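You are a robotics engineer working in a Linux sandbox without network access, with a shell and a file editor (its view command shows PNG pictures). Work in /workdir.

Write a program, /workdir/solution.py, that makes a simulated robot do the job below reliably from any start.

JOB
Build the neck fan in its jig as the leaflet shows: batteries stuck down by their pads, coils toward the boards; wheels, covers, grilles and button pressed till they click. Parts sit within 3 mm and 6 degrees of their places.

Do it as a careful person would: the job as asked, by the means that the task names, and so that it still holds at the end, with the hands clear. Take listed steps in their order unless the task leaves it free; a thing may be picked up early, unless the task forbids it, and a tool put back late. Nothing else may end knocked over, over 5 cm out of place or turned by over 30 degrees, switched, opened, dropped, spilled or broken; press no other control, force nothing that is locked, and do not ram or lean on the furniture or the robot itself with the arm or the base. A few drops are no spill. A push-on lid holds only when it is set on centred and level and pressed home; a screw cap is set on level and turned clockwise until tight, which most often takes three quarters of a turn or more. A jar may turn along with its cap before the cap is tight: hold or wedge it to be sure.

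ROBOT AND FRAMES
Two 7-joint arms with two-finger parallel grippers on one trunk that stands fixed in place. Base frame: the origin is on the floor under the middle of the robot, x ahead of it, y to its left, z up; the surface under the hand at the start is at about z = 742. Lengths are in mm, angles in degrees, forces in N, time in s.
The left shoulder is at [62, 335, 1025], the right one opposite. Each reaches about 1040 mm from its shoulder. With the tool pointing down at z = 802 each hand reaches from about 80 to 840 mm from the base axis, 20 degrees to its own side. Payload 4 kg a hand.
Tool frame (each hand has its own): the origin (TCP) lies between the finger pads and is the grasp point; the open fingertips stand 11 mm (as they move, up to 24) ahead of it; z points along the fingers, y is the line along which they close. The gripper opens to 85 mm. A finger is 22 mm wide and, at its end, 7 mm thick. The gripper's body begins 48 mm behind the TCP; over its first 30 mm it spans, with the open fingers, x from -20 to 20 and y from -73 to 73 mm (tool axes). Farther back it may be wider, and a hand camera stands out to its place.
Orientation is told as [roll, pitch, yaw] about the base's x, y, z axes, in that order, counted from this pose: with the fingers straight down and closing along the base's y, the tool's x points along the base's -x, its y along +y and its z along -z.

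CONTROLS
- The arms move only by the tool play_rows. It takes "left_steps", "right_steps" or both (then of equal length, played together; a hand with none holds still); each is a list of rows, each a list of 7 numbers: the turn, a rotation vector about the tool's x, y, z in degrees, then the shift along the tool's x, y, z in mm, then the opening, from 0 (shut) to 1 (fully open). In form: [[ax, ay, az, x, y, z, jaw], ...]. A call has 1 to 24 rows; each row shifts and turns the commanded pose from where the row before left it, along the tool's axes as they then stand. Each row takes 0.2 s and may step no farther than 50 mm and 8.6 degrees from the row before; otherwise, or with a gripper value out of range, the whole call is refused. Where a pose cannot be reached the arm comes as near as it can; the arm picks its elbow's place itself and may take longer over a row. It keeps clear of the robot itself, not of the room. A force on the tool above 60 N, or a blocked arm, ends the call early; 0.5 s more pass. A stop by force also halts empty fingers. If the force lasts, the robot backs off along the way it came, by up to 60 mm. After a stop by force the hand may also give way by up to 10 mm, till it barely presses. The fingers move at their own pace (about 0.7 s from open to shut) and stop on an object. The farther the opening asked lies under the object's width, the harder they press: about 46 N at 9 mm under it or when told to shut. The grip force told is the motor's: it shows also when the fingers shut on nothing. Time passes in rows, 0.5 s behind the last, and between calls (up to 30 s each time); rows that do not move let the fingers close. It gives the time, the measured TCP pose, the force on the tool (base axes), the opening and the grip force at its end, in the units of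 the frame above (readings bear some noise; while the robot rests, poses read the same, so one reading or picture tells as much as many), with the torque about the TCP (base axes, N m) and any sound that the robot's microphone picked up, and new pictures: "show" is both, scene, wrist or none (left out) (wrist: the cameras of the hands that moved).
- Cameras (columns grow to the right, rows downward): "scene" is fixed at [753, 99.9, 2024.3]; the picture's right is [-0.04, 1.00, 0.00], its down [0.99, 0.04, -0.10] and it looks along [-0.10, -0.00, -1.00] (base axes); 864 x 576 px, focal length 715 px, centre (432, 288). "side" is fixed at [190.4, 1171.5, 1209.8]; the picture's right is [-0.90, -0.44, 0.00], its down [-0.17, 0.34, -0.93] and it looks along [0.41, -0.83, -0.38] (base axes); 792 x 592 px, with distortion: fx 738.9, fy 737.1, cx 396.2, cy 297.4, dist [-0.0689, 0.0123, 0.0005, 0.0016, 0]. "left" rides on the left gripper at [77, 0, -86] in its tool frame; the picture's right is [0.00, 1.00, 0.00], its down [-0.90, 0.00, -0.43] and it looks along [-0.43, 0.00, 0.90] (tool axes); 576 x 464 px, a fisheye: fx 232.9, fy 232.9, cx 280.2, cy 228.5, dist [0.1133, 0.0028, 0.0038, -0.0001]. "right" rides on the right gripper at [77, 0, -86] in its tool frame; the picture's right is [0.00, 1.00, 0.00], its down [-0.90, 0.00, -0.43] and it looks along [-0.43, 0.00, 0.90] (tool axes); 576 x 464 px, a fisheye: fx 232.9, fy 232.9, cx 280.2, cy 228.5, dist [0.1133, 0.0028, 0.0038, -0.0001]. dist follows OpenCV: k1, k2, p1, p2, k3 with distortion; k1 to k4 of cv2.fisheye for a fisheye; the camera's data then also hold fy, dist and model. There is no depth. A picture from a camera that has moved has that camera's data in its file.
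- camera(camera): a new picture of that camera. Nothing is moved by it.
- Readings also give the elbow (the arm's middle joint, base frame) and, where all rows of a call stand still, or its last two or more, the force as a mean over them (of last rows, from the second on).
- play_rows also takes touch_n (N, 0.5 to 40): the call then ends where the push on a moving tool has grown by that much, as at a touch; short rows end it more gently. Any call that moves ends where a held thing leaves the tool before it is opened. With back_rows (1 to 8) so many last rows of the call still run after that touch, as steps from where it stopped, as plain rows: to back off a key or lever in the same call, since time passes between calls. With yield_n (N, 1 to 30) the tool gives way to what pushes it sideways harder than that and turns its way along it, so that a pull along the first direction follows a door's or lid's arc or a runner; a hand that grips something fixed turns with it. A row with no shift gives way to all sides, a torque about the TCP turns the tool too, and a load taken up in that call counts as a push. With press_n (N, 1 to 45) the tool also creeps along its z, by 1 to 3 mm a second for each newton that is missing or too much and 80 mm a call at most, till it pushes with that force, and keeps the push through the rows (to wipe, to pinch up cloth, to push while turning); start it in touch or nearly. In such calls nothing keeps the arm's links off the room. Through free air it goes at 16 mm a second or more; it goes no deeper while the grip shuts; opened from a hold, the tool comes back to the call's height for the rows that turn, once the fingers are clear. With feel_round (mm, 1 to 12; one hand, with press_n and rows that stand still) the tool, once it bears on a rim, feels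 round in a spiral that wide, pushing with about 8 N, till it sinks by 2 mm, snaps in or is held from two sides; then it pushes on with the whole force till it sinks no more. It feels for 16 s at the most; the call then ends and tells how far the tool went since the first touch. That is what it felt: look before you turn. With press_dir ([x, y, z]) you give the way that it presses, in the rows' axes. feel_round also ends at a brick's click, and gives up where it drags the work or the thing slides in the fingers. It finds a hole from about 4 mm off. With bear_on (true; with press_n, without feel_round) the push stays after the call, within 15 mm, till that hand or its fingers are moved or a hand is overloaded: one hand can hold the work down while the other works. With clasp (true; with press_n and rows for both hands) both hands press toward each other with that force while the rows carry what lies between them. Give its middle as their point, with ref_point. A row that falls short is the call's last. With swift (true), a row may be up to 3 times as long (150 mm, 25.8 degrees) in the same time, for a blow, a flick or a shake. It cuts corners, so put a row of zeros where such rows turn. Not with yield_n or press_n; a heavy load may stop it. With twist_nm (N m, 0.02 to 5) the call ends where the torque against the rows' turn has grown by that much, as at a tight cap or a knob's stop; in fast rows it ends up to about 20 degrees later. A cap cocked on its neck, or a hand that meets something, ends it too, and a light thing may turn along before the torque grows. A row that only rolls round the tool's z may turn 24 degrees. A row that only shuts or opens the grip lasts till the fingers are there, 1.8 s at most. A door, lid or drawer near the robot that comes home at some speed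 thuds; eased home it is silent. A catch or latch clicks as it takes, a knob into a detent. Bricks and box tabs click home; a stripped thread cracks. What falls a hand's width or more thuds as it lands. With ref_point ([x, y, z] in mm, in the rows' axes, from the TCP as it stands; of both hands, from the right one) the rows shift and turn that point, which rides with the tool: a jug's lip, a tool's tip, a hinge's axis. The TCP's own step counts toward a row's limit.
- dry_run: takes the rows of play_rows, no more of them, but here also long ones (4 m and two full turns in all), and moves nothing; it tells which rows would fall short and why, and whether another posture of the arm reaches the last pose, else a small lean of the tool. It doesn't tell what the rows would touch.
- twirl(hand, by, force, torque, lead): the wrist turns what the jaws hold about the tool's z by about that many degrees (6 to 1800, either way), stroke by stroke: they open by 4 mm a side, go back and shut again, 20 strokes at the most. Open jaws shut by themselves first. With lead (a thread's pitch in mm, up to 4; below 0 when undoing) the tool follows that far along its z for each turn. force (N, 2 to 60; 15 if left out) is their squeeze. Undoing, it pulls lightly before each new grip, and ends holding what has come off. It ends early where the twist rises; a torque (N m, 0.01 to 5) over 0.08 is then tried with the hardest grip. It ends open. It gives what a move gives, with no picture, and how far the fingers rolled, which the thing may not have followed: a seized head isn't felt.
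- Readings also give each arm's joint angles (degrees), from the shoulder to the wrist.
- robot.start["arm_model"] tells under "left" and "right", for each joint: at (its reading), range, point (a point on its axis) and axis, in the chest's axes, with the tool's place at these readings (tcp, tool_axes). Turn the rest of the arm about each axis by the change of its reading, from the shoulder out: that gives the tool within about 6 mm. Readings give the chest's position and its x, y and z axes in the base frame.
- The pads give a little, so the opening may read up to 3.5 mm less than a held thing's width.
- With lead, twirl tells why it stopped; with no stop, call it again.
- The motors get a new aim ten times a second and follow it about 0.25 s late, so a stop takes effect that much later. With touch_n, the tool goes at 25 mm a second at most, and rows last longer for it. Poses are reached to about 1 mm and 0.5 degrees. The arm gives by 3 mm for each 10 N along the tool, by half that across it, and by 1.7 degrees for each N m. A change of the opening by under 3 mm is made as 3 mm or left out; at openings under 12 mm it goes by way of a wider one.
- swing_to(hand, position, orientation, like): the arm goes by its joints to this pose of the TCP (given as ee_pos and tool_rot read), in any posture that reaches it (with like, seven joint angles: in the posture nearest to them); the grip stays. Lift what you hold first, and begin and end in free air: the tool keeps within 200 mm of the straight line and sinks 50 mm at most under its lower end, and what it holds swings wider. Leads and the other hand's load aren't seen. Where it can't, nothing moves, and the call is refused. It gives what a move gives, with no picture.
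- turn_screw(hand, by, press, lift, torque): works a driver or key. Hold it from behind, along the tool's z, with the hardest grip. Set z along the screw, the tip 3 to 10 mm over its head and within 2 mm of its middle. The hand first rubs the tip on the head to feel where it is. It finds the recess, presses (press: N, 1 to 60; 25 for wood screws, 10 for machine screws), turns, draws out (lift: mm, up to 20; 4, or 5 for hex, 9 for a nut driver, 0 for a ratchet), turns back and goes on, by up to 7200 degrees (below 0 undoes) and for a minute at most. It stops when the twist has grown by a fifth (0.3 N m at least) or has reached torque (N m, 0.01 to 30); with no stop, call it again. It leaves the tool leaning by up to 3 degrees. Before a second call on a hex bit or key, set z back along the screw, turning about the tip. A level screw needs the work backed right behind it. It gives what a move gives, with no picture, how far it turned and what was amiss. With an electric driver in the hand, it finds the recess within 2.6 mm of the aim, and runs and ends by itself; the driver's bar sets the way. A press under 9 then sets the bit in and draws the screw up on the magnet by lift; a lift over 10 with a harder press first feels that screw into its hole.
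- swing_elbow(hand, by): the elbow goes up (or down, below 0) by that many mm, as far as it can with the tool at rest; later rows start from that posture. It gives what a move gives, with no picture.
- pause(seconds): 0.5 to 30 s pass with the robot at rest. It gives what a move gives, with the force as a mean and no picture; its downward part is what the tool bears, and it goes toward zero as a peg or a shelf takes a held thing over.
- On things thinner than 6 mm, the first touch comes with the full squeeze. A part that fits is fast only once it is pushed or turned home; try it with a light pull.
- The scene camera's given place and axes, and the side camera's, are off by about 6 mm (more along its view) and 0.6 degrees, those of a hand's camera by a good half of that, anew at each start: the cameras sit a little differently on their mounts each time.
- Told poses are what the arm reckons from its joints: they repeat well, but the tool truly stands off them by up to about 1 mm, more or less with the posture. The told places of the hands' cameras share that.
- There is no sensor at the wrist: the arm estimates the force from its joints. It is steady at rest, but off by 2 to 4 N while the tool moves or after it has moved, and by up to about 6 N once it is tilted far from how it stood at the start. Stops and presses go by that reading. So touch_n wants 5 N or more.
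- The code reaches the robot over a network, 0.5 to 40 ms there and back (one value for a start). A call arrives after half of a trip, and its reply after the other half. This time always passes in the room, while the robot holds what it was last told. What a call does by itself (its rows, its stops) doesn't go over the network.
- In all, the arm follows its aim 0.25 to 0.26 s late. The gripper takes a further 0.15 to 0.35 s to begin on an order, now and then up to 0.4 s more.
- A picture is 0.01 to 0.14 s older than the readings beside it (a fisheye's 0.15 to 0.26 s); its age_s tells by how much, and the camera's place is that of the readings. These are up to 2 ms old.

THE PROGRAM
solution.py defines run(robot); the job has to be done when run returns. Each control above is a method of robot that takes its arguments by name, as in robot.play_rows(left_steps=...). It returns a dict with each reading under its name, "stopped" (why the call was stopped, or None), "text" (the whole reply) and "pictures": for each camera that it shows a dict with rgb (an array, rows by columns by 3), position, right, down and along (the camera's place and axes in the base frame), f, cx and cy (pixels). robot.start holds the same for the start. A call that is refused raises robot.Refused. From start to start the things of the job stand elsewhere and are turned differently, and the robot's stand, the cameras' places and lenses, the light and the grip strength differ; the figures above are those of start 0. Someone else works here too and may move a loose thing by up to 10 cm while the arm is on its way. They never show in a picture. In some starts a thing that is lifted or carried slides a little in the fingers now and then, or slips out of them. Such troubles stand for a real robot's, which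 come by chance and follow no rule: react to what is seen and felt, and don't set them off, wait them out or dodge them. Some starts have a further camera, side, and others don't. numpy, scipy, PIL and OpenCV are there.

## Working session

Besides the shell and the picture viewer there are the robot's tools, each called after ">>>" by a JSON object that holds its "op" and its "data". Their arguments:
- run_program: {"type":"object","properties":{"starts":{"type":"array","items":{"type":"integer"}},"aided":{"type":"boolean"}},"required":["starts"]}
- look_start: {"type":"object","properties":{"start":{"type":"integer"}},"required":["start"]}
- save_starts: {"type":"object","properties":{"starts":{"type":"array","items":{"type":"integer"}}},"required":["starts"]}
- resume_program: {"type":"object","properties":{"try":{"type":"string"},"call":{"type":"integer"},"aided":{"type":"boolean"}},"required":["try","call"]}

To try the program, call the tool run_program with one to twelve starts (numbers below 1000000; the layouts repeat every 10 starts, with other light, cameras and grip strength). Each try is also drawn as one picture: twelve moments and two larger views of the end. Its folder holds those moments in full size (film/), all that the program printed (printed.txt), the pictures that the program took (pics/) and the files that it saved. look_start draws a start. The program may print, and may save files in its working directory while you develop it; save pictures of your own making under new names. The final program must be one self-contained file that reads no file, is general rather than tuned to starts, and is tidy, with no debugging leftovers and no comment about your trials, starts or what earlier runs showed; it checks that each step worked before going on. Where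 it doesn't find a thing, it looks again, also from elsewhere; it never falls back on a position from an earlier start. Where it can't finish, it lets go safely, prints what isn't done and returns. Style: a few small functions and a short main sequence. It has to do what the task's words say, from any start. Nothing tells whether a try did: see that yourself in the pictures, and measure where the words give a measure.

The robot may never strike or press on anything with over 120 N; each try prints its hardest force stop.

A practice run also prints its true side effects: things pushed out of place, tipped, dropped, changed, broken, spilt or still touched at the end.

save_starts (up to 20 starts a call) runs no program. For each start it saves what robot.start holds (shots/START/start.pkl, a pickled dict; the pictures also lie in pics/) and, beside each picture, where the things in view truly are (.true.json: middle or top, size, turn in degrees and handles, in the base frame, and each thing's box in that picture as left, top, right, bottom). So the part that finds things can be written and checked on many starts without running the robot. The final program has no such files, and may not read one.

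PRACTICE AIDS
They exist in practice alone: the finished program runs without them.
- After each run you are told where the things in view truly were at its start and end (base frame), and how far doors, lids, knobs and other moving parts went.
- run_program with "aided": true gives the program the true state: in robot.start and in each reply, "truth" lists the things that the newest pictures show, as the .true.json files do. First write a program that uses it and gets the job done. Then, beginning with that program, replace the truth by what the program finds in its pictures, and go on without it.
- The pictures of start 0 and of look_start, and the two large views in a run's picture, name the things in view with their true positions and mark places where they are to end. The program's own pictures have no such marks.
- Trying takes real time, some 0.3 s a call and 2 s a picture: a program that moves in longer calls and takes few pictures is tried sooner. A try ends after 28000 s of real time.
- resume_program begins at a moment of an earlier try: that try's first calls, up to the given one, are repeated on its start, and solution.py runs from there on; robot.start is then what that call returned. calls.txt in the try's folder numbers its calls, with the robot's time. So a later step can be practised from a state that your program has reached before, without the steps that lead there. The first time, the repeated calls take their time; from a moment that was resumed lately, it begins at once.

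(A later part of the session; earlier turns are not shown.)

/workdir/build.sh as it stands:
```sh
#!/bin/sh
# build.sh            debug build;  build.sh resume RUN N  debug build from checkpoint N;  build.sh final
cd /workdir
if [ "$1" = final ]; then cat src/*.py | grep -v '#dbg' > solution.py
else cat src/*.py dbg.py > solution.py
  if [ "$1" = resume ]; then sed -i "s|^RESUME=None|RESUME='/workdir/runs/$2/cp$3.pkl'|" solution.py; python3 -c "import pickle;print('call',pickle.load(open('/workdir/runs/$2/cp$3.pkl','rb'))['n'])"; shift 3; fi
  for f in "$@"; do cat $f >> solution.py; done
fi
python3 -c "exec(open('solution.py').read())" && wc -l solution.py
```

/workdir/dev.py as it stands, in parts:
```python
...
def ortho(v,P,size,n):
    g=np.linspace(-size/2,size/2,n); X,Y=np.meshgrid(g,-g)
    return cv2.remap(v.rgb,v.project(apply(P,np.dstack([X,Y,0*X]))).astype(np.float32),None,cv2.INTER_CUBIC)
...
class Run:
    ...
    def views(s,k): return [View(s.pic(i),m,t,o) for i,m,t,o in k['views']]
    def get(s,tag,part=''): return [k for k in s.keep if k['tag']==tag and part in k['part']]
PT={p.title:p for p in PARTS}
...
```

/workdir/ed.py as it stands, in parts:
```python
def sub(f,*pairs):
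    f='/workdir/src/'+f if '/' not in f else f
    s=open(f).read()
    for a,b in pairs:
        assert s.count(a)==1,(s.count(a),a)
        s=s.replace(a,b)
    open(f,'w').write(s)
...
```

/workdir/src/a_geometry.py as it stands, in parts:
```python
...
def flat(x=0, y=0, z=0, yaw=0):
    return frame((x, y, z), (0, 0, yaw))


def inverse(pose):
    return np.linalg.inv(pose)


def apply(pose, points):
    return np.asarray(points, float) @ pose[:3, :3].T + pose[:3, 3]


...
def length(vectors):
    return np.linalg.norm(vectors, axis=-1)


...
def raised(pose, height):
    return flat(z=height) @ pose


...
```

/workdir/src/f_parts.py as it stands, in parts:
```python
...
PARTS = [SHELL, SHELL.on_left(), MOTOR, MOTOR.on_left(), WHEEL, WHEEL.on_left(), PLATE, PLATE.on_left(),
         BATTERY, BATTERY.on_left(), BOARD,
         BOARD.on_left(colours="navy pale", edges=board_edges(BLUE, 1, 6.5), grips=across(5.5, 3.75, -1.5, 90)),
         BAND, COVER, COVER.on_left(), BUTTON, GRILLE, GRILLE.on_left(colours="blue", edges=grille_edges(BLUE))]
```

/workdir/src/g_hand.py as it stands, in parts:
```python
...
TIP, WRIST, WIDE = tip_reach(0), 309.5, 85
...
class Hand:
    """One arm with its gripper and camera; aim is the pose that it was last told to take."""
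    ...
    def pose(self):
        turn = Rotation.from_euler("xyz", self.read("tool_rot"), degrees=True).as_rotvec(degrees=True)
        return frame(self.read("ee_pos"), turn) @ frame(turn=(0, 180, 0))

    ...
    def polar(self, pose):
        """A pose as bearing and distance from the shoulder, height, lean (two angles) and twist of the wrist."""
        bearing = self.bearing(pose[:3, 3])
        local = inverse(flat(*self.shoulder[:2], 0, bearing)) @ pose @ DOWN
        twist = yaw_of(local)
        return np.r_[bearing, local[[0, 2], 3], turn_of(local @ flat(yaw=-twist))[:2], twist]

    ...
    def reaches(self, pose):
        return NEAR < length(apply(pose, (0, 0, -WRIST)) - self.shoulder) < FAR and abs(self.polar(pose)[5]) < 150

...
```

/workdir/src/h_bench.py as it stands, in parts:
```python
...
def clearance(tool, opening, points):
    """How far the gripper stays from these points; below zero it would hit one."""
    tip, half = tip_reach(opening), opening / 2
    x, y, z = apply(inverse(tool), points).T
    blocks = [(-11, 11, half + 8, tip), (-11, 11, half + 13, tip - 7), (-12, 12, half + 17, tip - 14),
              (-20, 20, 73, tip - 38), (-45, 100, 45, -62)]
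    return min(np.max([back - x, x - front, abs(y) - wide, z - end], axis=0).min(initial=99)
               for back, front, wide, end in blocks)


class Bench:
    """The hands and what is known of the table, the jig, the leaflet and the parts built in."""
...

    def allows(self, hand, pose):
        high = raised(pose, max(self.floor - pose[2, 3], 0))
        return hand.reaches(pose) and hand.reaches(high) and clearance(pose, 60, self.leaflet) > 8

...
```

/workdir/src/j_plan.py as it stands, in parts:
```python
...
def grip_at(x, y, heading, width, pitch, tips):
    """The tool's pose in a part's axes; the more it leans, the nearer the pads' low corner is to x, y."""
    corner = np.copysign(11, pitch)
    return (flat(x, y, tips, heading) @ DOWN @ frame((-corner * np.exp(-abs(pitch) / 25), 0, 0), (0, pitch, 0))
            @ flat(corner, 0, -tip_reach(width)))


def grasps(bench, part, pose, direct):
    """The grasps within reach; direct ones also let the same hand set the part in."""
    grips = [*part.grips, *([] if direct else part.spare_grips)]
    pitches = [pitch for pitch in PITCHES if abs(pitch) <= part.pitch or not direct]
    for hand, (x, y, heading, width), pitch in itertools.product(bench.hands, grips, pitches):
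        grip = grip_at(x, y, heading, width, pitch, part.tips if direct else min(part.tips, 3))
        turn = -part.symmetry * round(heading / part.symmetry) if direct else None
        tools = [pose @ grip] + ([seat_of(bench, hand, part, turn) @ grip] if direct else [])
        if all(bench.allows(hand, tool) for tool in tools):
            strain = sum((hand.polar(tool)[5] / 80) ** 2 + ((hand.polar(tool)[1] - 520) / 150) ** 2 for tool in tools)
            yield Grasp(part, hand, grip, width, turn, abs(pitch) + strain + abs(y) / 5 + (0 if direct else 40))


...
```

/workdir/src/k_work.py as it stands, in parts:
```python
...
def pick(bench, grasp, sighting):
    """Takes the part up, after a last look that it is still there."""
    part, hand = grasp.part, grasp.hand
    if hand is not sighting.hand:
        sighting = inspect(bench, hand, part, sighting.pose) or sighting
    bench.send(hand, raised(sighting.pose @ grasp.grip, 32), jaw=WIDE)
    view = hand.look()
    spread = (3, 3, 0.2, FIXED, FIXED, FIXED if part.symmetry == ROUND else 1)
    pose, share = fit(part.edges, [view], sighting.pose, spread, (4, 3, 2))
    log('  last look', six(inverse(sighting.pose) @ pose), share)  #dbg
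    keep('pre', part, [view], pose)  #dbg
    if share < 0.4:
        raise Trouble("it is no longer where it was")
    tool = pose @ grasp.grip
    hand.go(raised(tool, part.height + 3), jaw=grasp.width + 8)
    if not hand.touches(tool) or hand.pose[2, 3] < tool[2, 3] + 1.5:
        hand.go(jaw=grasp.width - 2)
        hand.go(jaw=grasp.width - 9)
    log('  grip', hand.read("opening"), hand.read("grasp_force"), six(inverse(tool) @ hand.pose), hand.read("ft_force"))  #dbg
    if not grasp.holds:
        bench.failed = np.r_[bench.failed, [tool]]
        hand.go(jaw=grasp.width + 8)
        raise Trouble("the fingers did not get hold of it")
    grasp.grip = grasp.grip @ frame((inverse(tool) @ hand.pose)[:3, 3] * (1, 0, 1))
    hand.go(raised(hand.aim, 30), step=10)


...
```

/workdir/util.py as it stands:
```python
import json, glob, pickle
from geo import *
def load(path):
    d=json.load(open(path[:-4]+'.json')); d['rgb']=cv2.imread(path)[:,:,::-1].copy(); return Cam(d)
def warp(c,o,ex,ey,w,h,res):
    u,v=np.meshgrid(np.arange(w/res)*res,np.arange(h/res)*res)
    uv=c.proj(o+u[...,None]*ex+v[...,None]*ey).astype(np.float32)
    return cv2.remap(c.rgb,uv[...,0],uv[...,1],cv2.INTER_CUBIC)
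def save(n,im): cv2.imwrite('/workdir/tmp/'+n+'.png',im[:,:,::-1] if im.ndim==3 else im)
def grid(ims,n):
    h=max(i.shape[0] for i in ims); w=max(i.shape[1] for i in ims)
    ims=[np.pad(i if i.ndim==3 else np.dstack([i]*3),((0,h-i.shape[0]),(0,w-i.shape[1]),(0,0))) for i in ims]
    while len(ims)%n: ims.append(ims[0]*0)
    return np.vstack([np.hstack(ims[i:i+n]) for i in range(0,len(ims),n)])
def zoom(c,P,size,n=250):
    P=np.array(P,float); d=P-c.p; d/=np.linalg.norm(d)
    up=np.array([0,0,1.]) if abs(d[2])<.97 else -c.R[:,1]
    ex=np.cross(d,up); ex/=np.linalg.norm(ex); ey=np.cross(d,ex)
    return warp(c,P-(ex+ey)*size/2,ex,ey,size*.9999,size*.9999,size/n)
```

>>> {"op": "resume_program", "data": {"try": "012_start10", "call": 478, "aided": true}}

```text
start 10: the program ran to its end; ended at 1270 s after 244 calls; force stops 0; side effects: none; picture: runs/019_start10/film.png
truly, at the start (base frame, mm): left bare shell middle [642.0, 320.0, 756.0], turned -84.0 degrees; blower motor middle [472.0, 174.0, 751.0], turned 168.0 degrees; window plate middle [697.0, 605.0, 749.0], turned -142.0 degrees; padded battery middle [870.0, -160.0, 754.0], turned 140.0 degrees; charging board middle [853.0, 471.0, 749.0], turned -64.0 degrees; right bare shell middle [710.0, -54.0, 756.0], turned -84.0 degrees; blower motor middle [744.0, -303.0, 751.0], turned 34.0 degrees; window plate middle [596.0, -311.0, 749.0], turned 4.0 degrees; padded battery middle [707.0, -377.0, 754.0], turned 131.0 degrees; control board middle [735.0, -243.0, 749.0], turned -55.0 degrees; neck band middle [575.0, 408.0, 751.0], turned -163.0 degrees; blower wheel middle [594.0, 691.0, 751.0], turned -60.0 degrees; left shell cover middle [352.0, 285.0, 752.0], turned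 -170.0 degrees; blue intake grille middle [712.0, 412.0, 749.0], turned -76.0 degrees; blower wheel middle [958.0, -305.0, 751.0], turned 148.0 degrees; right shell cover middle [699.0, -154.0, 754.0], turned -89.0 degrees
truly, at the end (base frame, mm): left bare shell middle [649.0, 200.0, 768.0], turned -84.0 degrees; window plate middle [579.0, 199.0, 781.0], turned -175.0 degrees; padded battery middle [645.0, 206.0, 768.0], turned 6.0 degrees; charging board middle [853.0, 471.0, 749.0], turned -64.0 degrees; right bare shell middle [664.0, 63.0, 768.0], turned -84.0 degrees; window plate middle [596.0, 51.0, 781.0], turned 6.0 degrees; padded battery middle [663.0, 58.0, 768.0], turned 6.0 degrees; control board middle [652.0, -208.0, 748.0], turned 55.0 degrees; neck band middle [575.0, 408.0, 751.0], turned -163.0 degrees; blower wheel middle [579.0, 199.0, 769.0], turned -104.0 degrees; left shell cover middle [352.0, 285.0, 752.0], turned -170.0 degrees; blue intake grille middle [712.0, 412.0, 749.0], turned -76.0 degrees; blower wheel middle [596.0, 51.0, 769.0], turned -138.0 degrees; right shell cover middle [699.0, -154.0, 754.0], turned -89.0 degrees; red intake grille middle [497.0, -150.0, 749.0], turned 117.0 degrees; button cap middle [513.0, -24.0, 750.0], turned -143.0 degrees
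right board: it slipped out of the fingers
Stopped: the right board is nowhere to be seen the right way up.
Not done: right board, left board, neck band, right cover, left cover, right button, right grille, left grille
```

```bash
cd /workdir && cat runs/019_start10/out.txt | grep -v "coil\|spots\|  press\|base\|last look" | cut -c1-150
```

```text
[478 0s] PART right battery
[489 831s]   seen right battery right [ 708.11 -379.23   -0.01   -0.      0.    130.4 ] 1.0
[489 831s]   grasp right turn 0 cost 13.36 13.36 [ -4.37 650.29 777.55   5.68   5.63 134.77]
[496 844s]     true held padded battery [-0.79  0.87 24.42] 1
[497 845s]   grip 18.0 43.2 [-0.05 -0.73 -0.62  0.21  0.   -0.1 ] [ 0.4 -0.1  1.8]
[499 852s]     true held padded battery [-1.24 -0.78 24.07] 1
[502 854s]   held [-0.35  0.71 -0.   -0.    0.02  0.3  -0.01 -0.03] 0.94 | [-0.41  0.18  0.14] 0.96
[518 884s]   seen right battery left [661.14  57.04  14.05   0.     0.     6.55] 1.0
[518 884s]   CHECK right battery [ 0.2  0.5 -0.4  0.  -0.   0.4] rise -0.4 [-16.94 -74.15   2.25   0.    -0.     0.29]
[537 914s]   seen right battery left [661.72  57.57  14.02   0.     0.     6.43] 1.0
[537 914s]   CHECK right battery [ 0.24  0.49 -0.48  0.   -0.01  0.44] rise -0.47 [-16.3  -73.69   2.21   0.    -0.     0.16]
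[537 914s] PART left battery
[550 944s]   seen left battery right [ 870.6  -161.38    0.2    -0.      0.    140.08] 1.0
[550 944s]   grasp right turn None cost 84.49 84.49 [ 12.25 822.27 773.92 -31.59 -24.53 -52.17]
[560 964s]     true held padded battery [-7.98 -0.85 21.24] 0
[561 964s]   grip 18.0 42.8 [ 0.94 -0.34 -1.12  0.25 -0.    0.06] [ 1.5 -0.9  4. ]
[565 976s]     true held padded battery [-6.99  0.59 21.27] 0
[565 976s]   set down [488.    68.   745.27   0.     0.   -77.08] [ 0.24  0.78 -0.38]
[576 992s]   seen left battery right [488.6   68.63   0.32   0.     0.   -77.38] 1.0
[576 992s]   grasp left turn 0 cost 0.66 0.66 [-31.38 502.01 776.58   0.     0.   -46.  ]
[588 1017s]   seen left battery left [488.36  69.88   0.19  -0.     0.   -77.26] 1.0
[594 1024s]     true held padded battery [ 1.73 -0.19 22.8 ] 0
[595 1025s]   grip 18.0 43.1 [-0.58  0.06 -0.25 -0.2   0.1  -0.04] [-2.1 -0.6  1. ]
[602 1034s]   held [-0.15  0.05  0.   -0.   -0.   -0.1  -0.01 -0.04] 0.98 | [-0.9   1.17 -0.7 ] 0.99
[615 1052s]   seen left battery left [644.17 206.43  14.08  -0.     0.     5.73] 1.0
[615 1052s]   CHECK left battery [-1.12  0.49 -0.54  0.    0.01 -0.12] rise -0.53 [-17.51  76.2    2.28   0.    -0.    -0.53]
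[634 1081s]   seen left battery left [643.78 206.24  13.97  -0.     0.     5.9 ] 1.0
[634 1081s]   CHECK left battery [-1.11  0.49 -0.61  0.    0.01 -0.14] rise -0.61 [-17.92  76.05   2.17   0.    -0.    -0.37]
[634 1081s] PART right board
[645 1106s]   seen right board right [ 735.11 -243.25    0.99   -0.     -0.     34.48] 0.8
[645 1106s]   grasp right turn None cost 41.32 41.32 [  7.49 684.58 773.35  -0.    -0.    26.99]
[653 1123s]     true held control board [-4.26 -0.52 23.4 ] 0
[654 1124s]   grip 12.4 41.5 [ 0.16 -0.5   0.04  0.    0.   -0.07] [ 0.2 -1.3  1.7]
[656 1127s]   STOP stopped in row 10 (right hand): the held thing left the tool; the commanded pose is now the measured one
[656 1127s]   TROUBLE it slipped out of the fingers
[666 1141s]   seen right board right [ 664.81 -138.53   47.42    0.      0.     40.17] 0.05
[677 1167s]   seen right board right [ 651.23 -209.49   -0.14   -9.16    9.93  -38.2 ] 0.45
[688 1190s]   seen right board left [668.    29.29   2.02  -5.84  22.09  97.26] 0.25
[700 1220s]   seen right board right [ 651.77 -209.67    1.14   -2.73   19.92   52.41] 0.4
[711 1243s]   seen right board left [664.09  43.51  -5.41   6.38 -54.66  93.26] 0.28
[720 1260s]   seen right board left [642.01  37.1   13.3   -0.    -0.     7.44] 0.23
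[722 1270s] END real 326 cpu 42 pics 59
```

```bash
cd /workdir && python3 - <<'EOF'
from dev import *
r=Run('019_start10')
k=[k for k in r.get('seen','right board') if k['n']==677][0]
print([t for t in r.pics[k['views'][-1][0]]['truth'] if 'control' in t['name']])
save('a',grid([ortho(v,flat(652,-208,748),70,450) for v in r.views(k)],3))
EOF
```

```text
[{'name': 'control board', 'centre': [652.0, -208.0, 748.0], 'size': [24.0, 24.0, 10.0], 'yaw': 55.0, 'tilt': 148, 'foot_top_z': [738.0, 759.0]}]
```

View /workdir/tmp/a.png

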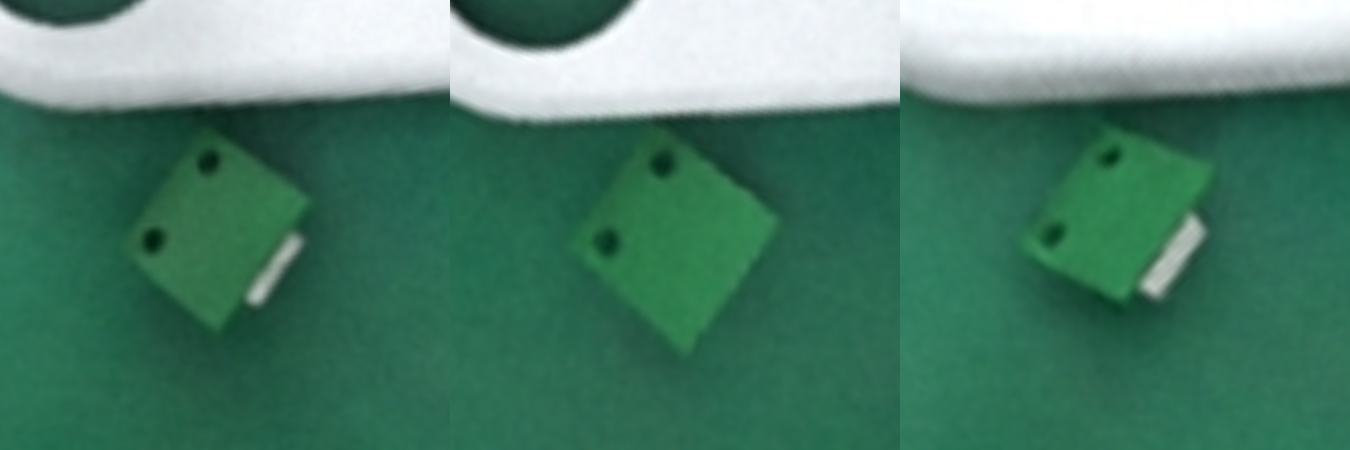

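```bash
cd /workdir && ./build.sh resume 018_start10 11
```

```text
call 747
1213 solution.py
```

>>> {"op": "resume_program", "data": {"try": "018_start10", "call": 747, "aided": true}}

```text
start 10: the program ran to its end; ended at 1310 s after 15 calls; force stops 0; side effects: none; picture: runs/020_start10/film.png
truly, at the start (base frame, mm): left bare shell middle [642.0, 320.0, 756.0], turned -84.0 degrees; blower motor middle [472.0, 174.0, 751.0], turned 168.0 degrees; window plate middle [697.0, 605.0, 749.0], turned -142.0 degrees; padded battery middle [870.0, -160.0, 754.0], turned 140.0 degrees; charging board middle [853.0, 471.0, 749.0], turned -64.0 degrees; right bare shell middle [710.0, -54.0, 756.0], turned -84.0 degrees; blower motor middle [744.0, -303.0, 751.0], turned 34.0 degrees; window plate middle [596.0, -311.0, 749.0], turned 4.0 degrees; padded battery middle [707.0, -377.0, 754.0], turned 131.0 degrees; control board middle [735.0, -243.0, 749.0], turned -55.0 degrees; neck band middle [575.0, 408.0, 751.0], turned -163.0 degrees; blower wheel middle [594.0, 691.0, 751.0], turned -60.0 degrees; left shell cover middle [352.0, 285.0, 752.0], turned -170.0 degrees; blue intake grille middle [712.0, 412.0, 749.0], turned -76.0 degrees; blower wheel middle [958.0, -305.0, 751.0], turned 148.0 degrees; right shell cover middle [699.0, -154.0, 754.0], turned -89.0 degrees
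truly, at the end (base frame, mm): left bare shell middle [651.0, 200.0, 768.0], turned -84.0 degrees; window plate middle [580.0, 199.0, 781.0], turned -175.0 degrees; padded battery middle [656.0, 208.0, 777.0], turned 6.0 degrees; charging board middle [853.0, 471.0, 749.0], turned -64.0 degrees; right bare shell middle [664.0, 62.0, 768.0], turned -84.0 degrees; window plate middle [596.0, 49.0, 781.0], turned 5.0 degrees; padded battery middle [661.0, 56.0, 768.0], turned 6.0 degrees; control board middle [489.0, 69.0, 749.0], turned 79.0 degrees; neck band middle [575.0, 408.0, 751.0], turned -163.0 degrees; blower wheel middle [581.0, 200.0, 769.0], turned -104.0 degrees; left shell cover middle [352.0, 285.0, 752.0], turned -170.0 degrees; blue intake grille middle [712.0, 412.0, 749.0], turned -76.0 degrees; blower wheel middle [596.0, 50.0, 769.0], turned -138.0 degrees; right shell cover middle [699.0, -154.0, 754.0], turned -89.0 degrees; red intake grille middle [497.0, -150.0, 749.0], turned 117.0 degrees; button cap middle [513.0, -24.0, 750.0], turned -143.0 degrees
Stopped: the left board lies out of reach.
Not done: left board, neck band, right cover, left cover, right button, right grille, left grille
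```

```bash
cd /workdir && cat runs/020_start10/out.txt | grep -v "coil\|spots\|true held" | cut -c1-150
```

```text
[747 0s] PART left board
[760 1303s]   seen left board left [852.88 470.69   0.24  -0.    -0.    26.02] 0.98
[762 1310s] END real 20 cpu 5 pics 4
```

```bash
cd /workdir && cat >> dev.py <<'EOF'
def bench_at(run,n):
    C=pickle.load(open(f'/workdir/runs/{run}/cp{n}.pkl','rb')); b=Bench.__new__(Bench); vars(b).update(C['b']); b.built={p:C['built'][p.title] for p in PARTS if p.title in C['built']}
    b.hands=[Hand.__new__(Hand) for _ in 'lr']
    for h,d in zip(b.hands,C['hands']): vars(h).update(d)
    return b
EOF
python3 - <<'EOF'
from dev import *
b=bench_at('018_start10',11); h=b.hands[0]; p=PT['left board']; P=flat(852.9,470.7,b.height,26)
print(b.leaflet.min(0),b.leaflet.max(0),b.floor,p.spare_grips)
for g in p.spare_grips:
  for pitch in (-48,-40,24,32,40,48):
    T=P@grip_at(*g,pitch,3); H=raised(T,b.floor-T[2,3]); print(g,pitch,length(apply(T,(0,0,-WRIST))-h.shoulder).round(),length(apply(H,(0,0,-WRIST))-h.shoulder).round(),h.polar(T)[5].round(),clearance(T,60,b.leaflet))
print(list(grasps(b,p,P,False))[:1])
EOF
```

```text
[832.24 -10.31 745.26] [1087.01  417.96  996.46] 832.143449813735 [(4.4, 0, 0, 12), (4.4, 0, 180, 12)]
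(4.4, 0, 0, 12) -48 1046.0 1045.0 16.0 3.4775631245963154
(4.4, 0, 0, 12) -40 1012.0 1012.0 16.0 3.477410527588347
(4.4, 0, 0, 12) 24 686.0 691.0 16.0 -10.349419767457952
(4.4, 0, 0, 12) 32 647.0 651.0 16.0 -8.504286879847356
(4.4, 0, 0, 12) 40 612.0 613.0 16.0 -6.570222800339586
(4.4, 0, 0, 12) 48 582.0 581.0 16.0 -3.6694292011001295
(4.4, 0, 180, 12) -48 582.0 581.0 -164.0 -3.6694292011002148
(4.4, 0, 180, 12) -40 612.0 613.0 -164.0 -6.570222800339675
(4.4, 0, 180, 12) 24 936.0 939.0 -164.0 -2.614760869553521
(4.4, 0, 180, 12) 32 975.0 977.0 -164.0 -2.4413564500083567
(4.4, 0, 180, 12) 40 1012.0 1012.0 -164.0 3.477410527588404
(4.4, 0, 180, 12) 48 1046.0 1045.0 -164.0 3.4775631245964718
[]
```

```bash
cd /workdir && python3 - <<'EOF'
from ed import *
sub('h_bench.py',("(-20, 20, 73, tip - 38), (-45, 100, 45, -62)]","(-20, 20, half + 31, tip - 36), (-20, 20, 70, -48), (-45, 100, 45, -62)]"),
('''    def allows(self, hand, pose):
        high = raised(pose, max(self.floor - pose[2, 3], 0))
        return hand.reaches(pose) and hand.reaches(high) and clearance(pose, 60, self.leaflet) > 8''',
'''    def allows(self, hand, pose, opening=WIDE):
        return (hand.reaches(pose) and hand.reaches(raised(pose, max(self.floor - pose[2, 3], 0)))
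                and min(clearance(pose, opening, self.leaflet), clearance(raised(pose, 25), WIDE, self.leaflet)) > 6)'''))
sub('j_plan.py',("bench.allows(hand, tool) for","bench.allows(hand, tool, width + 8) for"))
EOF
python3 - <<'EOF'
from dev import *
b=bench_at('018_start10',11); h=b.hands[0]; p=PT['left board']; P=flat(852.9,470.7,b.height,26)
print([(g.cost,g.width) for g in grasps(b,p,P,False)])
EOF
./build.sh; ls runs | tail -2
```

```text
[]
1213 solution.py
019_start10
020_start10
```

```bash
cd /workdir && python3 - <<'EOF'
from dev import *
b=bench_at('018_start10',11); h=b.hands[0]; p=PT['left board']; P=flat(852.9,470.7,b.height,26)
for pitch in (16,24,32,40,48):
    T=P@grip_at(*p.spare_grips[0],pitch,3); c=np.array([clearance(T,20,q[None]) for q in b.leaflet]); i=c.argmin()
    print(pitch,h.reaches(T),c[i].round(1),b.leaflet[i],apply(inverse(T),b.leaflet[i]),clearance(raised(T,25),85,b.leaflet))
im=cv2.imread('start0/pics/000_side.png')[:,:,::-1]; im2=cv2.imread('start0/pics/000_scene.png')[:,:,::-1]
save('a',grid([im,cv2.resize(im2[0:190,220:420],None,fx=3,fy=3,interpolation=cv2.INTER_CUBIC)],2))
EOF
```

```text
16 False -1.8 [886.81 411.37 832.63] [ 17.9   68.2  -55.38] -5.304744203903709
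24 True 4.2 [879.99 411.12 821.71] [ 17.09  65.42 -43.79] -2.90110617595154
32 True 8.2 [879.99 411.12 821.71] [ 25.28  65.42 -39.84] 0.378242450764958
40 True 9.4 [880.52 396.13 821.71] [ 28.52  79.13 -38.62] 0.37824245076491536
48 True 10.6 [845.88 409.91 767.1 ] [-20.92  51.56 -15.07] 0.37824245076492247
```

View /workdir/tmp/a.png

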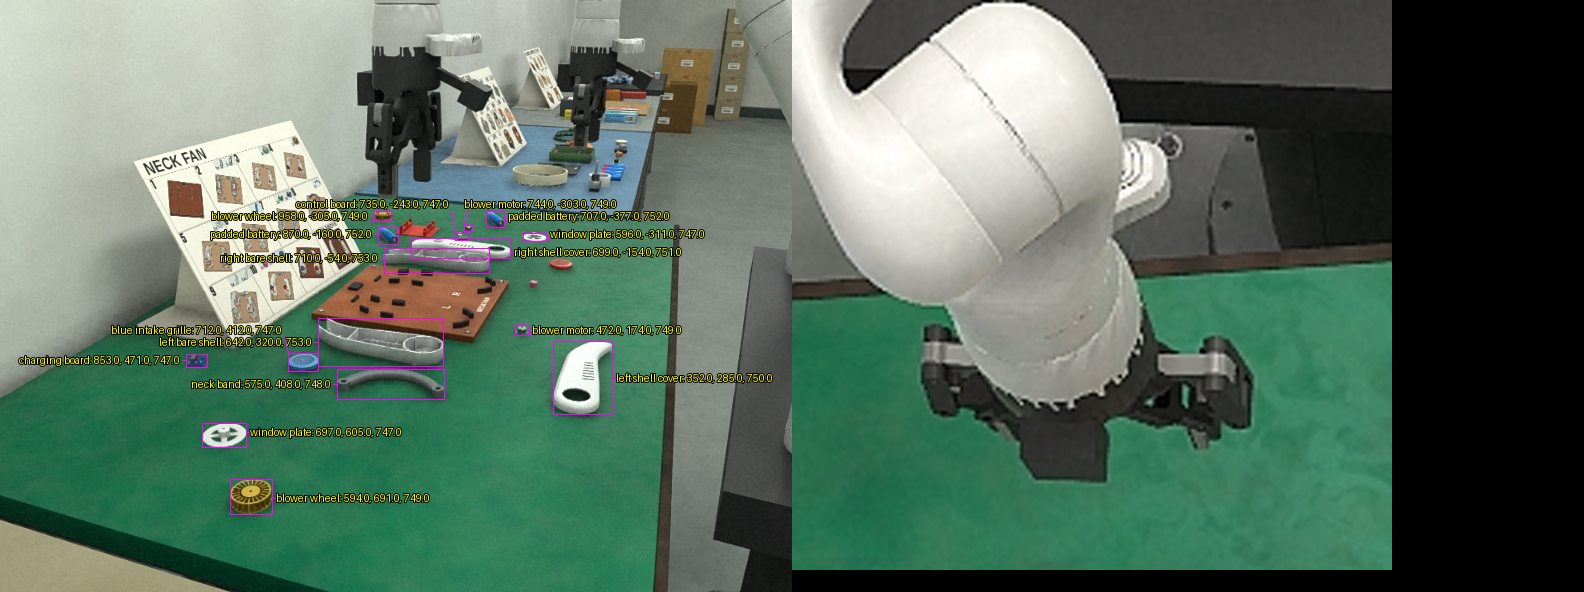

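```bash
cd /workdir && python3 - <<'EOF'
from ed import *
sub('h_bench.py',('''    def allows(self, hand, pose, opening=WIDE):
        return (hand.reaches(pose) and hand.reaches(raised(pose, max(self.floor - pose[2, 3], 0)))
                and min(clearance(pose, opening, self.leaflet), clearance(raised(pose, 25), WIDE, self.leaflet)) > 6)''',
'''    def allows(self, hand, pose, opening=WIDE):
        """Whether the hand reaches this pose clear of the leaflet, also a little above it and opened wider."""
        return (hand.reaches(pose) and hand.reaches(raised(pose, max(self.floor - pose[2, 3], 0)))
                and clearance(pose, opening, self.leaflet) > 6
                and clearance(raised(pose, 32), min(opening + 32, WIDE), self.leaflet) > 6)'''))
sub('k_work.py',("grasp.grip, 32), jaw=WIDE)","grasp.grip, 32), jaw=grasp.width + 40)"))
EOF
python3 - <<'EOF'
from dev import *
b=bench_at('018_start10',11); h=b.hands[0]; p=PT['left board']; P=flat(852.9,470.7,b.height,26)
print([(g.cost,g.width) for g in grasps(b,p,P,False)])
EOF
./build.sh
```

```text
[(np.float64(75.60614943375731), 12), (np.float64(83.53935140136353), 12), (np.float64(91.47103971404377), 12)]
1215 solution.py
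```

>>> {"op": "run_program", "data": {"starts": [5,11,13,18,16,14], "aided": true}}

```text
start 5: the program ran to its end; ended at 2244 s after 1345 calls; force stops 0; side effects: none; picture: runs/021_start5/film.png
truly, at the start (base frame, mm): left bare shell middle [393.0, 328.0, 748.0], turned 94.0 degrees; blower motor middle [660.0, 410.0, 744.0], turned -39.0 degrees; window plate middle [813.0, 596.0, 742.0], turned -64.0 degrees; padded battery middle [442.0, -212.0, 747.0], turned -149.0 degrees; charging board middle [324.0, 549.0, 742.0], turned -62.0 degrees; right bare shell middle [590.0, -28.0, 748.0], turned -90.0 degrees; blower motor middle [489.0, -223.0, 744.0], turned -57.0 degrees; window plate middle [299.0, -28.0, 742.0], turned -62.0 degrees; padded battery middle [726.0, -63.0, 747.0], turned 101.0 degrees; control board middle [690.0, -301.0, 742.0], turned -54.0 degrees; neck band middle [797.0, 408.0, 743.0], turned -41.0 degrees; blower wheel middle [512.0, 677.0, 744.0], turned 132.0 degrees; left shell cover middle [466.0, 467.0, 745.0], turned 106.0 degrees; blue intake grille middle [735.0, 540.0, 742.0], turned 156.0 degrees; blower wheel middle [620.0, -198.0, 744.0], turned -91.0 degrees; right shell cover middle [590.0, -116.0, 746.0], turned -90.0 degrees
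truly, at the end (base frame, mm): left bare shell middle [582.0, 230.0, 760.0], turned -90.0 degrees; blower motor middle [513.0, 234.0, 758.0], turned -51.0 degrees; window plate middle [513.0, 235.0, 774.0], turned -90.0 degrees; padded battery middle [582.0, 85.0, 761.0], turned 0.0 degrees; charging board middle [638.0, 233.0, 764.0], turned -89.0 degrees; right bare shell middle [584.0, 91.0, 760.0], turned -90.0 degrees; blower motor middle [515.0, 85.0, 758.0], turned -38.0 degrees; window plate middle [515.0, 85.0, 774.0], turned 1.0 degrees; padded battery middle [580.0, 234.0, 761.0], turned 0.0 degrees; control board middle [638.0, 89.0, 764.0], turned -89.0 degrees; neck band middle [685.0, 161.0, 761.0], turned -89.0 degrees; blower wheel middle [513.0, 234.0, 761.0], turned 90.0 degrees; left shell cover middle [582.0, 230.0, 775.0], turned -90.0 degrees; blue intake grille middle [513.0, 236.0, 784.0], turned 142.0 degrees; blower wheel middle [515.0, 85.0, 761.0], turned -105.0 degrees; right shell cover middle [584.0, 91.0, 777.0], turned -90.0 degrees
left window plate: the fingers did not get hold of it
right battery: it slid in the fingers
right battery: it slid in the fingers
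right cover: it slipped out of the fingers
right cover: it slid in the fingers
left cover: it slid in the fingers
left grille: it slipped out of the fingers
The neck fan is built.

start 11: the program ran to its end; ended at 1168 s after 688 calls; force stops 0; side effects: none; picture: runs/021_start11/film.png
truly, at the start (base frame, mm): left bare shell middle [418.0, 155.0, 757.0], turned -158.0 degrees; blower motor middle [579.0, 688.0, 753.0], turned -60.0 degrees; window plate middle [677.0, 533.0, 751.0], turned -22.0 degrees; padded battery middle [760.0, -316.0, 756.0], turned -157.0 degrees; charging board middle [658.0, 428.0, 751.0], turned -59.0 degrees; right bare shell middle [615.0, 27.0, 757.0], turned -89.0 degrees; blower motor middle [423.0, 14.0, 753.0], turned 44.0 degrees; window plate middle [809.0, -296.0, 751.0], turned 10.0 degrees; padded battery middle [500.0, -133.0, 755.0], turned -85.0 degrees; control board middle [681.0, -251.0, 751.0], turned -76.0 degrees; neck band middle [808.0, 689.0, 752.0], turned -9.0 degrees; blower wheel middle [526.0, 468.0, 752.0], turned -76.0 degrees; left shell cover middle [408.0, 411.0, 753.0], turned 20.0 degrees; blue intake grille middle [577.0, 627.0, 750.0], turned 14.0 degrees; blower wheel middle [600.0, -181.0, 752.0], turned 53.0 degrees; right shell cover middle [649.0, -66.0, 755.0], turned -85.0 degrees
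truly, at the end (base frame, mm): left bare shell middle [615.0, 279.0, 769.0], turned -88.0 degrees; blower motor middle [545.0, 282.0, 767.0], turned -88.0 degrees; window plate middle [545.0, 282.0, 782.0], turned -87.0 degrees; padded battery middle [612.0, 285.0, 769.0], turned 2.0 degrees; charging board middle [658.0, 428.0, 751.0], turned -59.0 degrees; right bare shell middle [620.0, 141.0, 769.0], turned -88.0 degrees; blower motor middle [551.0, 133.0, 767.0], turned 85.0 degrees; window plate middle [551.0, 133.0, 782.0], turned 2.0 degrees; padded battery middle [618.0, 136.0, 769.0], turned 2.0 degrees; control board middle [441.0, 101.0, 751.0], turned -42.0 degrees; neck band middle [808.0, 689.0, 752.0], turned -9.0 degrees; blower wheel middle [545.0, 282.0, 770.0], turned -90.0 degrees; left shell cover middle [408.0, 411.0, 753.0], turned 20.0 degrees; blue intake grille middle [577.0, 627.0, 750.0], turned 14.0 degrees; blower wheel middle [551.0, 133.0, 770.0], turned 39.0 degrees; right shell cover middle [649.0, -66.0, 755.0], turned -85.0 degrees
right board: it slid in the fingers
right board: it slid in the fingers
Stopped: the right board could not be built in.
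Not done: right board, left board, neck band, right cover, left cover, right button, right grille, left grille

start 13: the program ran to its end; ended at 1450 s after 823 calls; force stops 0; side effects: none; picture: runs/021_start13/film.png
truly, at the start (base frame, mm): left bare shell middle [476.0, 27.0, 754.0], turned -171.0 degrees; blower motor middle [627.0, 367.0, 750.0], turned 133.0 degrees; window plate middle [522.0, 430.0, 748.0], turned 82.0 degrees; padded battery middle [668.0, -307.0, 752.0], turned 59.0 degrees; charging board middle [655.0, 103.0, 748.0], turned -35.0 degrees; right bare shell middle [388.0, -191.0, 754.0], turned 0.0 degrees; blower motor middle [606.0, -471.0, 750.0], turned -168.0 degrees; window plate middle [695.0, -529.0, 748.0], turned -178.0 degrees; padded battery middle [738.0, -215.0, 759.0], turned 91.0 degrees; control board middle [731.0, -315.0, 748.0], turned 169.0 degrees; neck band middle [717.0, 252.0, 749.0], turned -174.0 degrees; blower wheel middle [690.0, 471.0, 749.0], turned 141.0 degrees; left shell cover middle [481.0, 257.0, 750.0], turned -102.0 degrees; blue intake grille middle [932.0, 283.0, 747.0], turned 26.0 degrees; blower wheel middle [815.0, -329.0, 749.0], turned -97.0 degrees; right shell cover middle [391.0, -434.0, 752.0], turned -30.0 degrees
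truly, at the end (base frame, mm): left bare shell middle [634.0, 0.0, 766.0], turned -87.0 degrees; blower motor middle [563.0, 2.0, 764.0], turned 136.0 degrees; window plate middle [564.0, 2.0, 779.0], turned 3.0 degrees; padded battery middle [640.0, -144.0, 766.0], turned 3.0 degrees; charging board middle [689.0, 6.0, 770.0], turned -87.0 degrees; right bare shell middle [641.0, -139.0, 766.0], turned -87.0 degrees; blower motor middle [572.0, -148.0, 764.0], turned -150.0 degrees; window plate middle [572.0, -148.0, 779.0], turned -177.0 degrees; padded battery middle [631.0, 6.0, 766.0], turned 3.0 degrees; control board middle [696.0, -139.0, 770.0], turned -87.0 degrees; neck band middle [717.0, 252.0, 749.0], turned -174.0 degrees; blower wheel middle [563.0, 2.0, 767.0], turned 129.0 degrees; left shell cover middle [481.0, 257.0, 750.0], turned -102.0 degrees; blue intake grille middle [932.0, 283.0, 747.0], turned 26.0 degrees; blower wheel middle [572.0, -148.0, 767.0], turned -96.0 degrees; right shell cover middle [391.0, -434.0, 752.0], turned -30.0 degrees
left shell: it slipped out of the fingers
left window plate: it slipped out of the fingers
right board: it slid in the fingers
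right board: it slid in the fingers
neck band: there is no room to set the neck band down
neck band: there is no room to set the neck band down
neck band: there is no room to set the neck band down
Stopped: the neck band could not be built in.
Not done: neck band, right cover, left cover, right button, right grille, left grille

start 18: the program ran to its end; ended at 1275 s after 746 calls; force stops 0; side effects: none; picture: runs/021_start18/film.png
truly, at the start (base frame, mm): left bare shell middle [412.0, 214.0, 743.0], turned 167.0 degrees; blower motor middle [540.0, 548.0, 739.0], turned -108.0 degrees; window plate middle [838.0, 455.0, 737.0], turned 57.0 degrees; padded battery middle [605.0, 112.0, 754.0], turned -92.0 degrees; charging board middle [657.0, 359.0, 737.0], turned 48.0 degrees; right bare shell middle [537.0, -120.0, 743.0], turned -77.0 degrees; blower motor middle [548.0, -281.0, 739.0], turned 165.0 degrees; window plate middle [963.0, -139.0, 737.0], turned -104.0 degrees; padded battery middle [835.0, -305.0, 742.0], turned 165.0 degrees; control board middle [646.0, -242.0, 737.0], turned 158.0 degrees; neck band middle [695.0, 626.0, 738.0], turned -135.0 degrees; blower wheel middle [439.0, 523.0, 739.0], turned -60.0 degrees; left shell cover middle [596.0, 448.0, 740.0], turned -78.0 degrees; blue intake grille middle [754.0, 417.0, 737.0], turned 45.0 degrees; blower wheel middle [537.0, -356.0, 739.0], turned 25.0 degrees; right shell cover middle [769.0, -142.0, 741.0], turned 101.0 degrees
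truly, at the end (base frame, mm): left bare shell middle [619.0, 212.0, 755.0], turned -84.0 degrees; blower motor middle [549.0, 211.0, 753.0], turned -133.0 degrees; window plate middle [549.0, 210.0, 769.0], turned 7.0 degrees; padded battery middle [617.0, 217.0, 756.0], turned 6.0 degrees; charging board middle [657.0, 359.0, 737.0], turned 48.0 degrees; right bare shell middle [633.0, 73.0, 755.0], turned -84.0 degrees; blower motor middle [564.0, 62.0, 753.0], turned 169.0 degrees; window plate middle [564.0, 61.0, 769.0], turned -84.0 degrees; padded battery middle [631.0, 68.0, 756.0], turned 6.0 degrees; control board middle [457.0, 67.0, 737.0], turned -135.0 degrees; neck band middle [695.0, 626.0, 738.0], turned -135.0 degrees; blower wheel middle [549.0, 211.0, 756.0], turned -84.0 degrees; left shell cover middle [596.0, 448.0, 740.0], turned -78.0 degrees; blue intake grille middle [754.0, 417.0, 737.0], turned 45.0 degrees; blower wheel middle [564.0, 62.0, 756.0], turned 32.0 degrees; right shell cover middle [769.0, -142.0, 741.0], turned 101.0 degrees
right board: it slid in the fingers
right board: it slid in the fingers
Stopped: the right board could not be built in.
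Not done: right board, left board, neck band, right cover, left cover, right button, right grille, left grille

start 16: the program ran to its end; ended at 449 s after 256 calls; force stops 0; side effects: none; picture: runs/021_start16/film.png
truly, at the start (base frame, mm): left bare shell middle [377.0, 144.0, 745.0], turned -173.0 degrees; blower motor middle [607.0, 438.0, 741.0], turned -70.0 degrees; window plate middle [495.0, 473.0, 739.0], turned -122.0 degrees; padded battery middle [577.0, -293.0, 744.0], turned -53.0 degrees; charging board middle [616.0, 625.0, 739.0], turned 22.0 degrees; right bare shell middle [618.0, 8.0, 745.0], turned -94.0 degrees; blower motor middle [748.0, -38.0, 741.0], turned -152.0 degrees; window plate middle [584.0, -187.0, 739.0], turned -174.0 degrees; padded battery middle [695.0, -340.0, 744.0], turned -39.0 degrees; control board middle [662.0, -167.0, 739.0], turned -150.0 degrees; neck band middle [870.0, 635.0, 740.0], turned -24.0 degrees; blower wheel middle [514.0, 689.0, 741.0], turned -16.0 degrees; left shell cover middle [389.0, 586.0, 742.0], turned -75.0 degrees; blue intake grille middle [758.0, 562.0, 739.0], turned -173.0 degrees; blower wheel middle [557.0, -115.0, 741.0], turned -164.0 degrees; right shell cover middle [396.0, -126.0, 743.0], turned -38.0 degrees
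truly, at the end (base frame, mm): left bare shell middle [609.0, 266.0, 757.0], turned -88.0 degrees; blower motor middle [607.0, 438.0, 741.0], turned -70.0 degrees; window plate middle [495.0, 473.0, 739.0], turned -122.0 degrees; padded battery middle [577.0, -293.0, 744.0], turned -53.0 degrees; charging board middle [616.0, 625.0, 739.0], turned 22.0 degrees; right bare shell middle [613.0, 127.0, 757.0], turned -89.0 degrees; blower motor middle [540.0, 174.0, 753.0], turned 170.0 degrees; window plate middle [584.0, -187.0, 739.0], turned -174.0 degrees; padded battery middle [695.0, -340.0, 744.0], turned -39.0 degrees; control board middle [662.0, -167.0, 739.0], turned -150.0 degrees; neck band middle [870.0, 635.0, 740.0], turned -24.0 degrees; blower wheel middle [514.0, 689.0, 741.0], turned -16.0 degrees; left shell cover middle [389.0, 586.0, 742.0], turned -75.0 degrees; blue intake grille middle [758.0, 562.0, 739.0], turned -173.0 degrees; blower wheel middle [557.0, -115.0, 741.0], turned -164.0 degrees; right shell cover middle [396.0, -126.0, 743.0], turned -38.0 degrees
right motor: it slid in the fingers
right motor: it slipped out of the fingers
right motor: it slid in the fingers
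Stopped: the right motor could not be built in.
Not done: right motor, left motor, right wheel, left wheel, right window plate, left window plate, right battery, left battery, right board, left board, neck band, right cover, left cover, right button, right grille, left grille

start 14: the program ran to its end; ended at 1355 s after 745 calls; force stops 0; side effects: none; picture: runs/021_start14/film.png
truly, at the start (base frame, mm): left bare shell middle [693.0, 178.0, 753.0], turned -105.0 degrees; blower motor middle [718.0, 533.0, 749.0], turned 18.0 degrees; window plate middle [498.0, 222.0, 747.0], turned -76.0 degrees; padded battery middle [549.0, -388.0, 752.0], turned 94.0 degrees; charging board middle [849.0, 156.0, 747.0], turned -44.0 degrees; right bare shell middle [447.0, -157.0, 753.0], turned -42.0 degrees; blower motor middle [612.0, -443.0, 749.0], turned 6.0 degrees; window plate middle [630.0, -333.0, 747.0], turned -86.0 degrees; padded battery middle [701.0, -329.0, 752.0], turned -101.0 degrees; control board middle [659.0, -402.0, 747.0], turned -71.0 degrees; neck band middle [844.0, 429.0, 748.0], turned -46.0 degrees; blower wheel middle [371.0, 201.0, 749.0], turned 24.0 degrees; left shell cover middle [752.0, 292.0, 750.0], turned -97.0 degrees; blue intake grille middle [642.0, 422.0, 747.0], turned -158.0 degrees; blower wheel middle [517.0, -494.0, 749.0], turned 31.0 degrees; right shell cover middle [695.0, -200.0, 751.0], turned 62.0 degrees
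truly, at the end (base frame, mm): left bare shell middle [656.0, 52.0, 765.0], turned -93.0 degrees; blower motor middle [587.0, 61.0, 763.0], turned 1.0 degrees; window plate middle [587.0, 61.0, 779.0], turned -93.0 degrees; padded battery middle [646.0, -93.0, 766.0], turned -3.0 degrees; charging board middle [711.0, 52.0, 769.0], turned -93.0 degrees; right bare shell middle [648.0, -87.0, 765.0], turned -93.0 degrees; blower motor middle [578.0, -89.0, 763.0], turned 18.0 degrees; window plate middle [579.0, -89.0, 779.0], turned -93.0 degrees; padded battery middle [654.0, 58.0, 766.0], turned -3.0 degrees; control board middle [702.0, -93.0, 769.0], turned -92.0 degrees; neck band middle [844.0, 429.0, 748.0], turned -46.0 degrees; blower wheel middle [587.0, 61.0, 766.0], turned -39.0 degrees; left shell cover middle [752.0, 292.0, 750.0], turned -97.0 degrees; blue intake grille middle [642.0, 422.0, 747.0], turned -158.0 degrees; blower wheel middle [578.0, -89.0, 766.0], turned 41.0 degrees; right shell cover middle [695.0, -200.0, 751.0], turned 62.0 degrees
neck band: there is no room to set the neck band down
neck band: there is no room to set the neck band down
neck band: there is no room to set the neck band down
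Stopped: the neck band could not be built in.
Not done: neck band, right cover, left cover, right button, right grille, left grille
```

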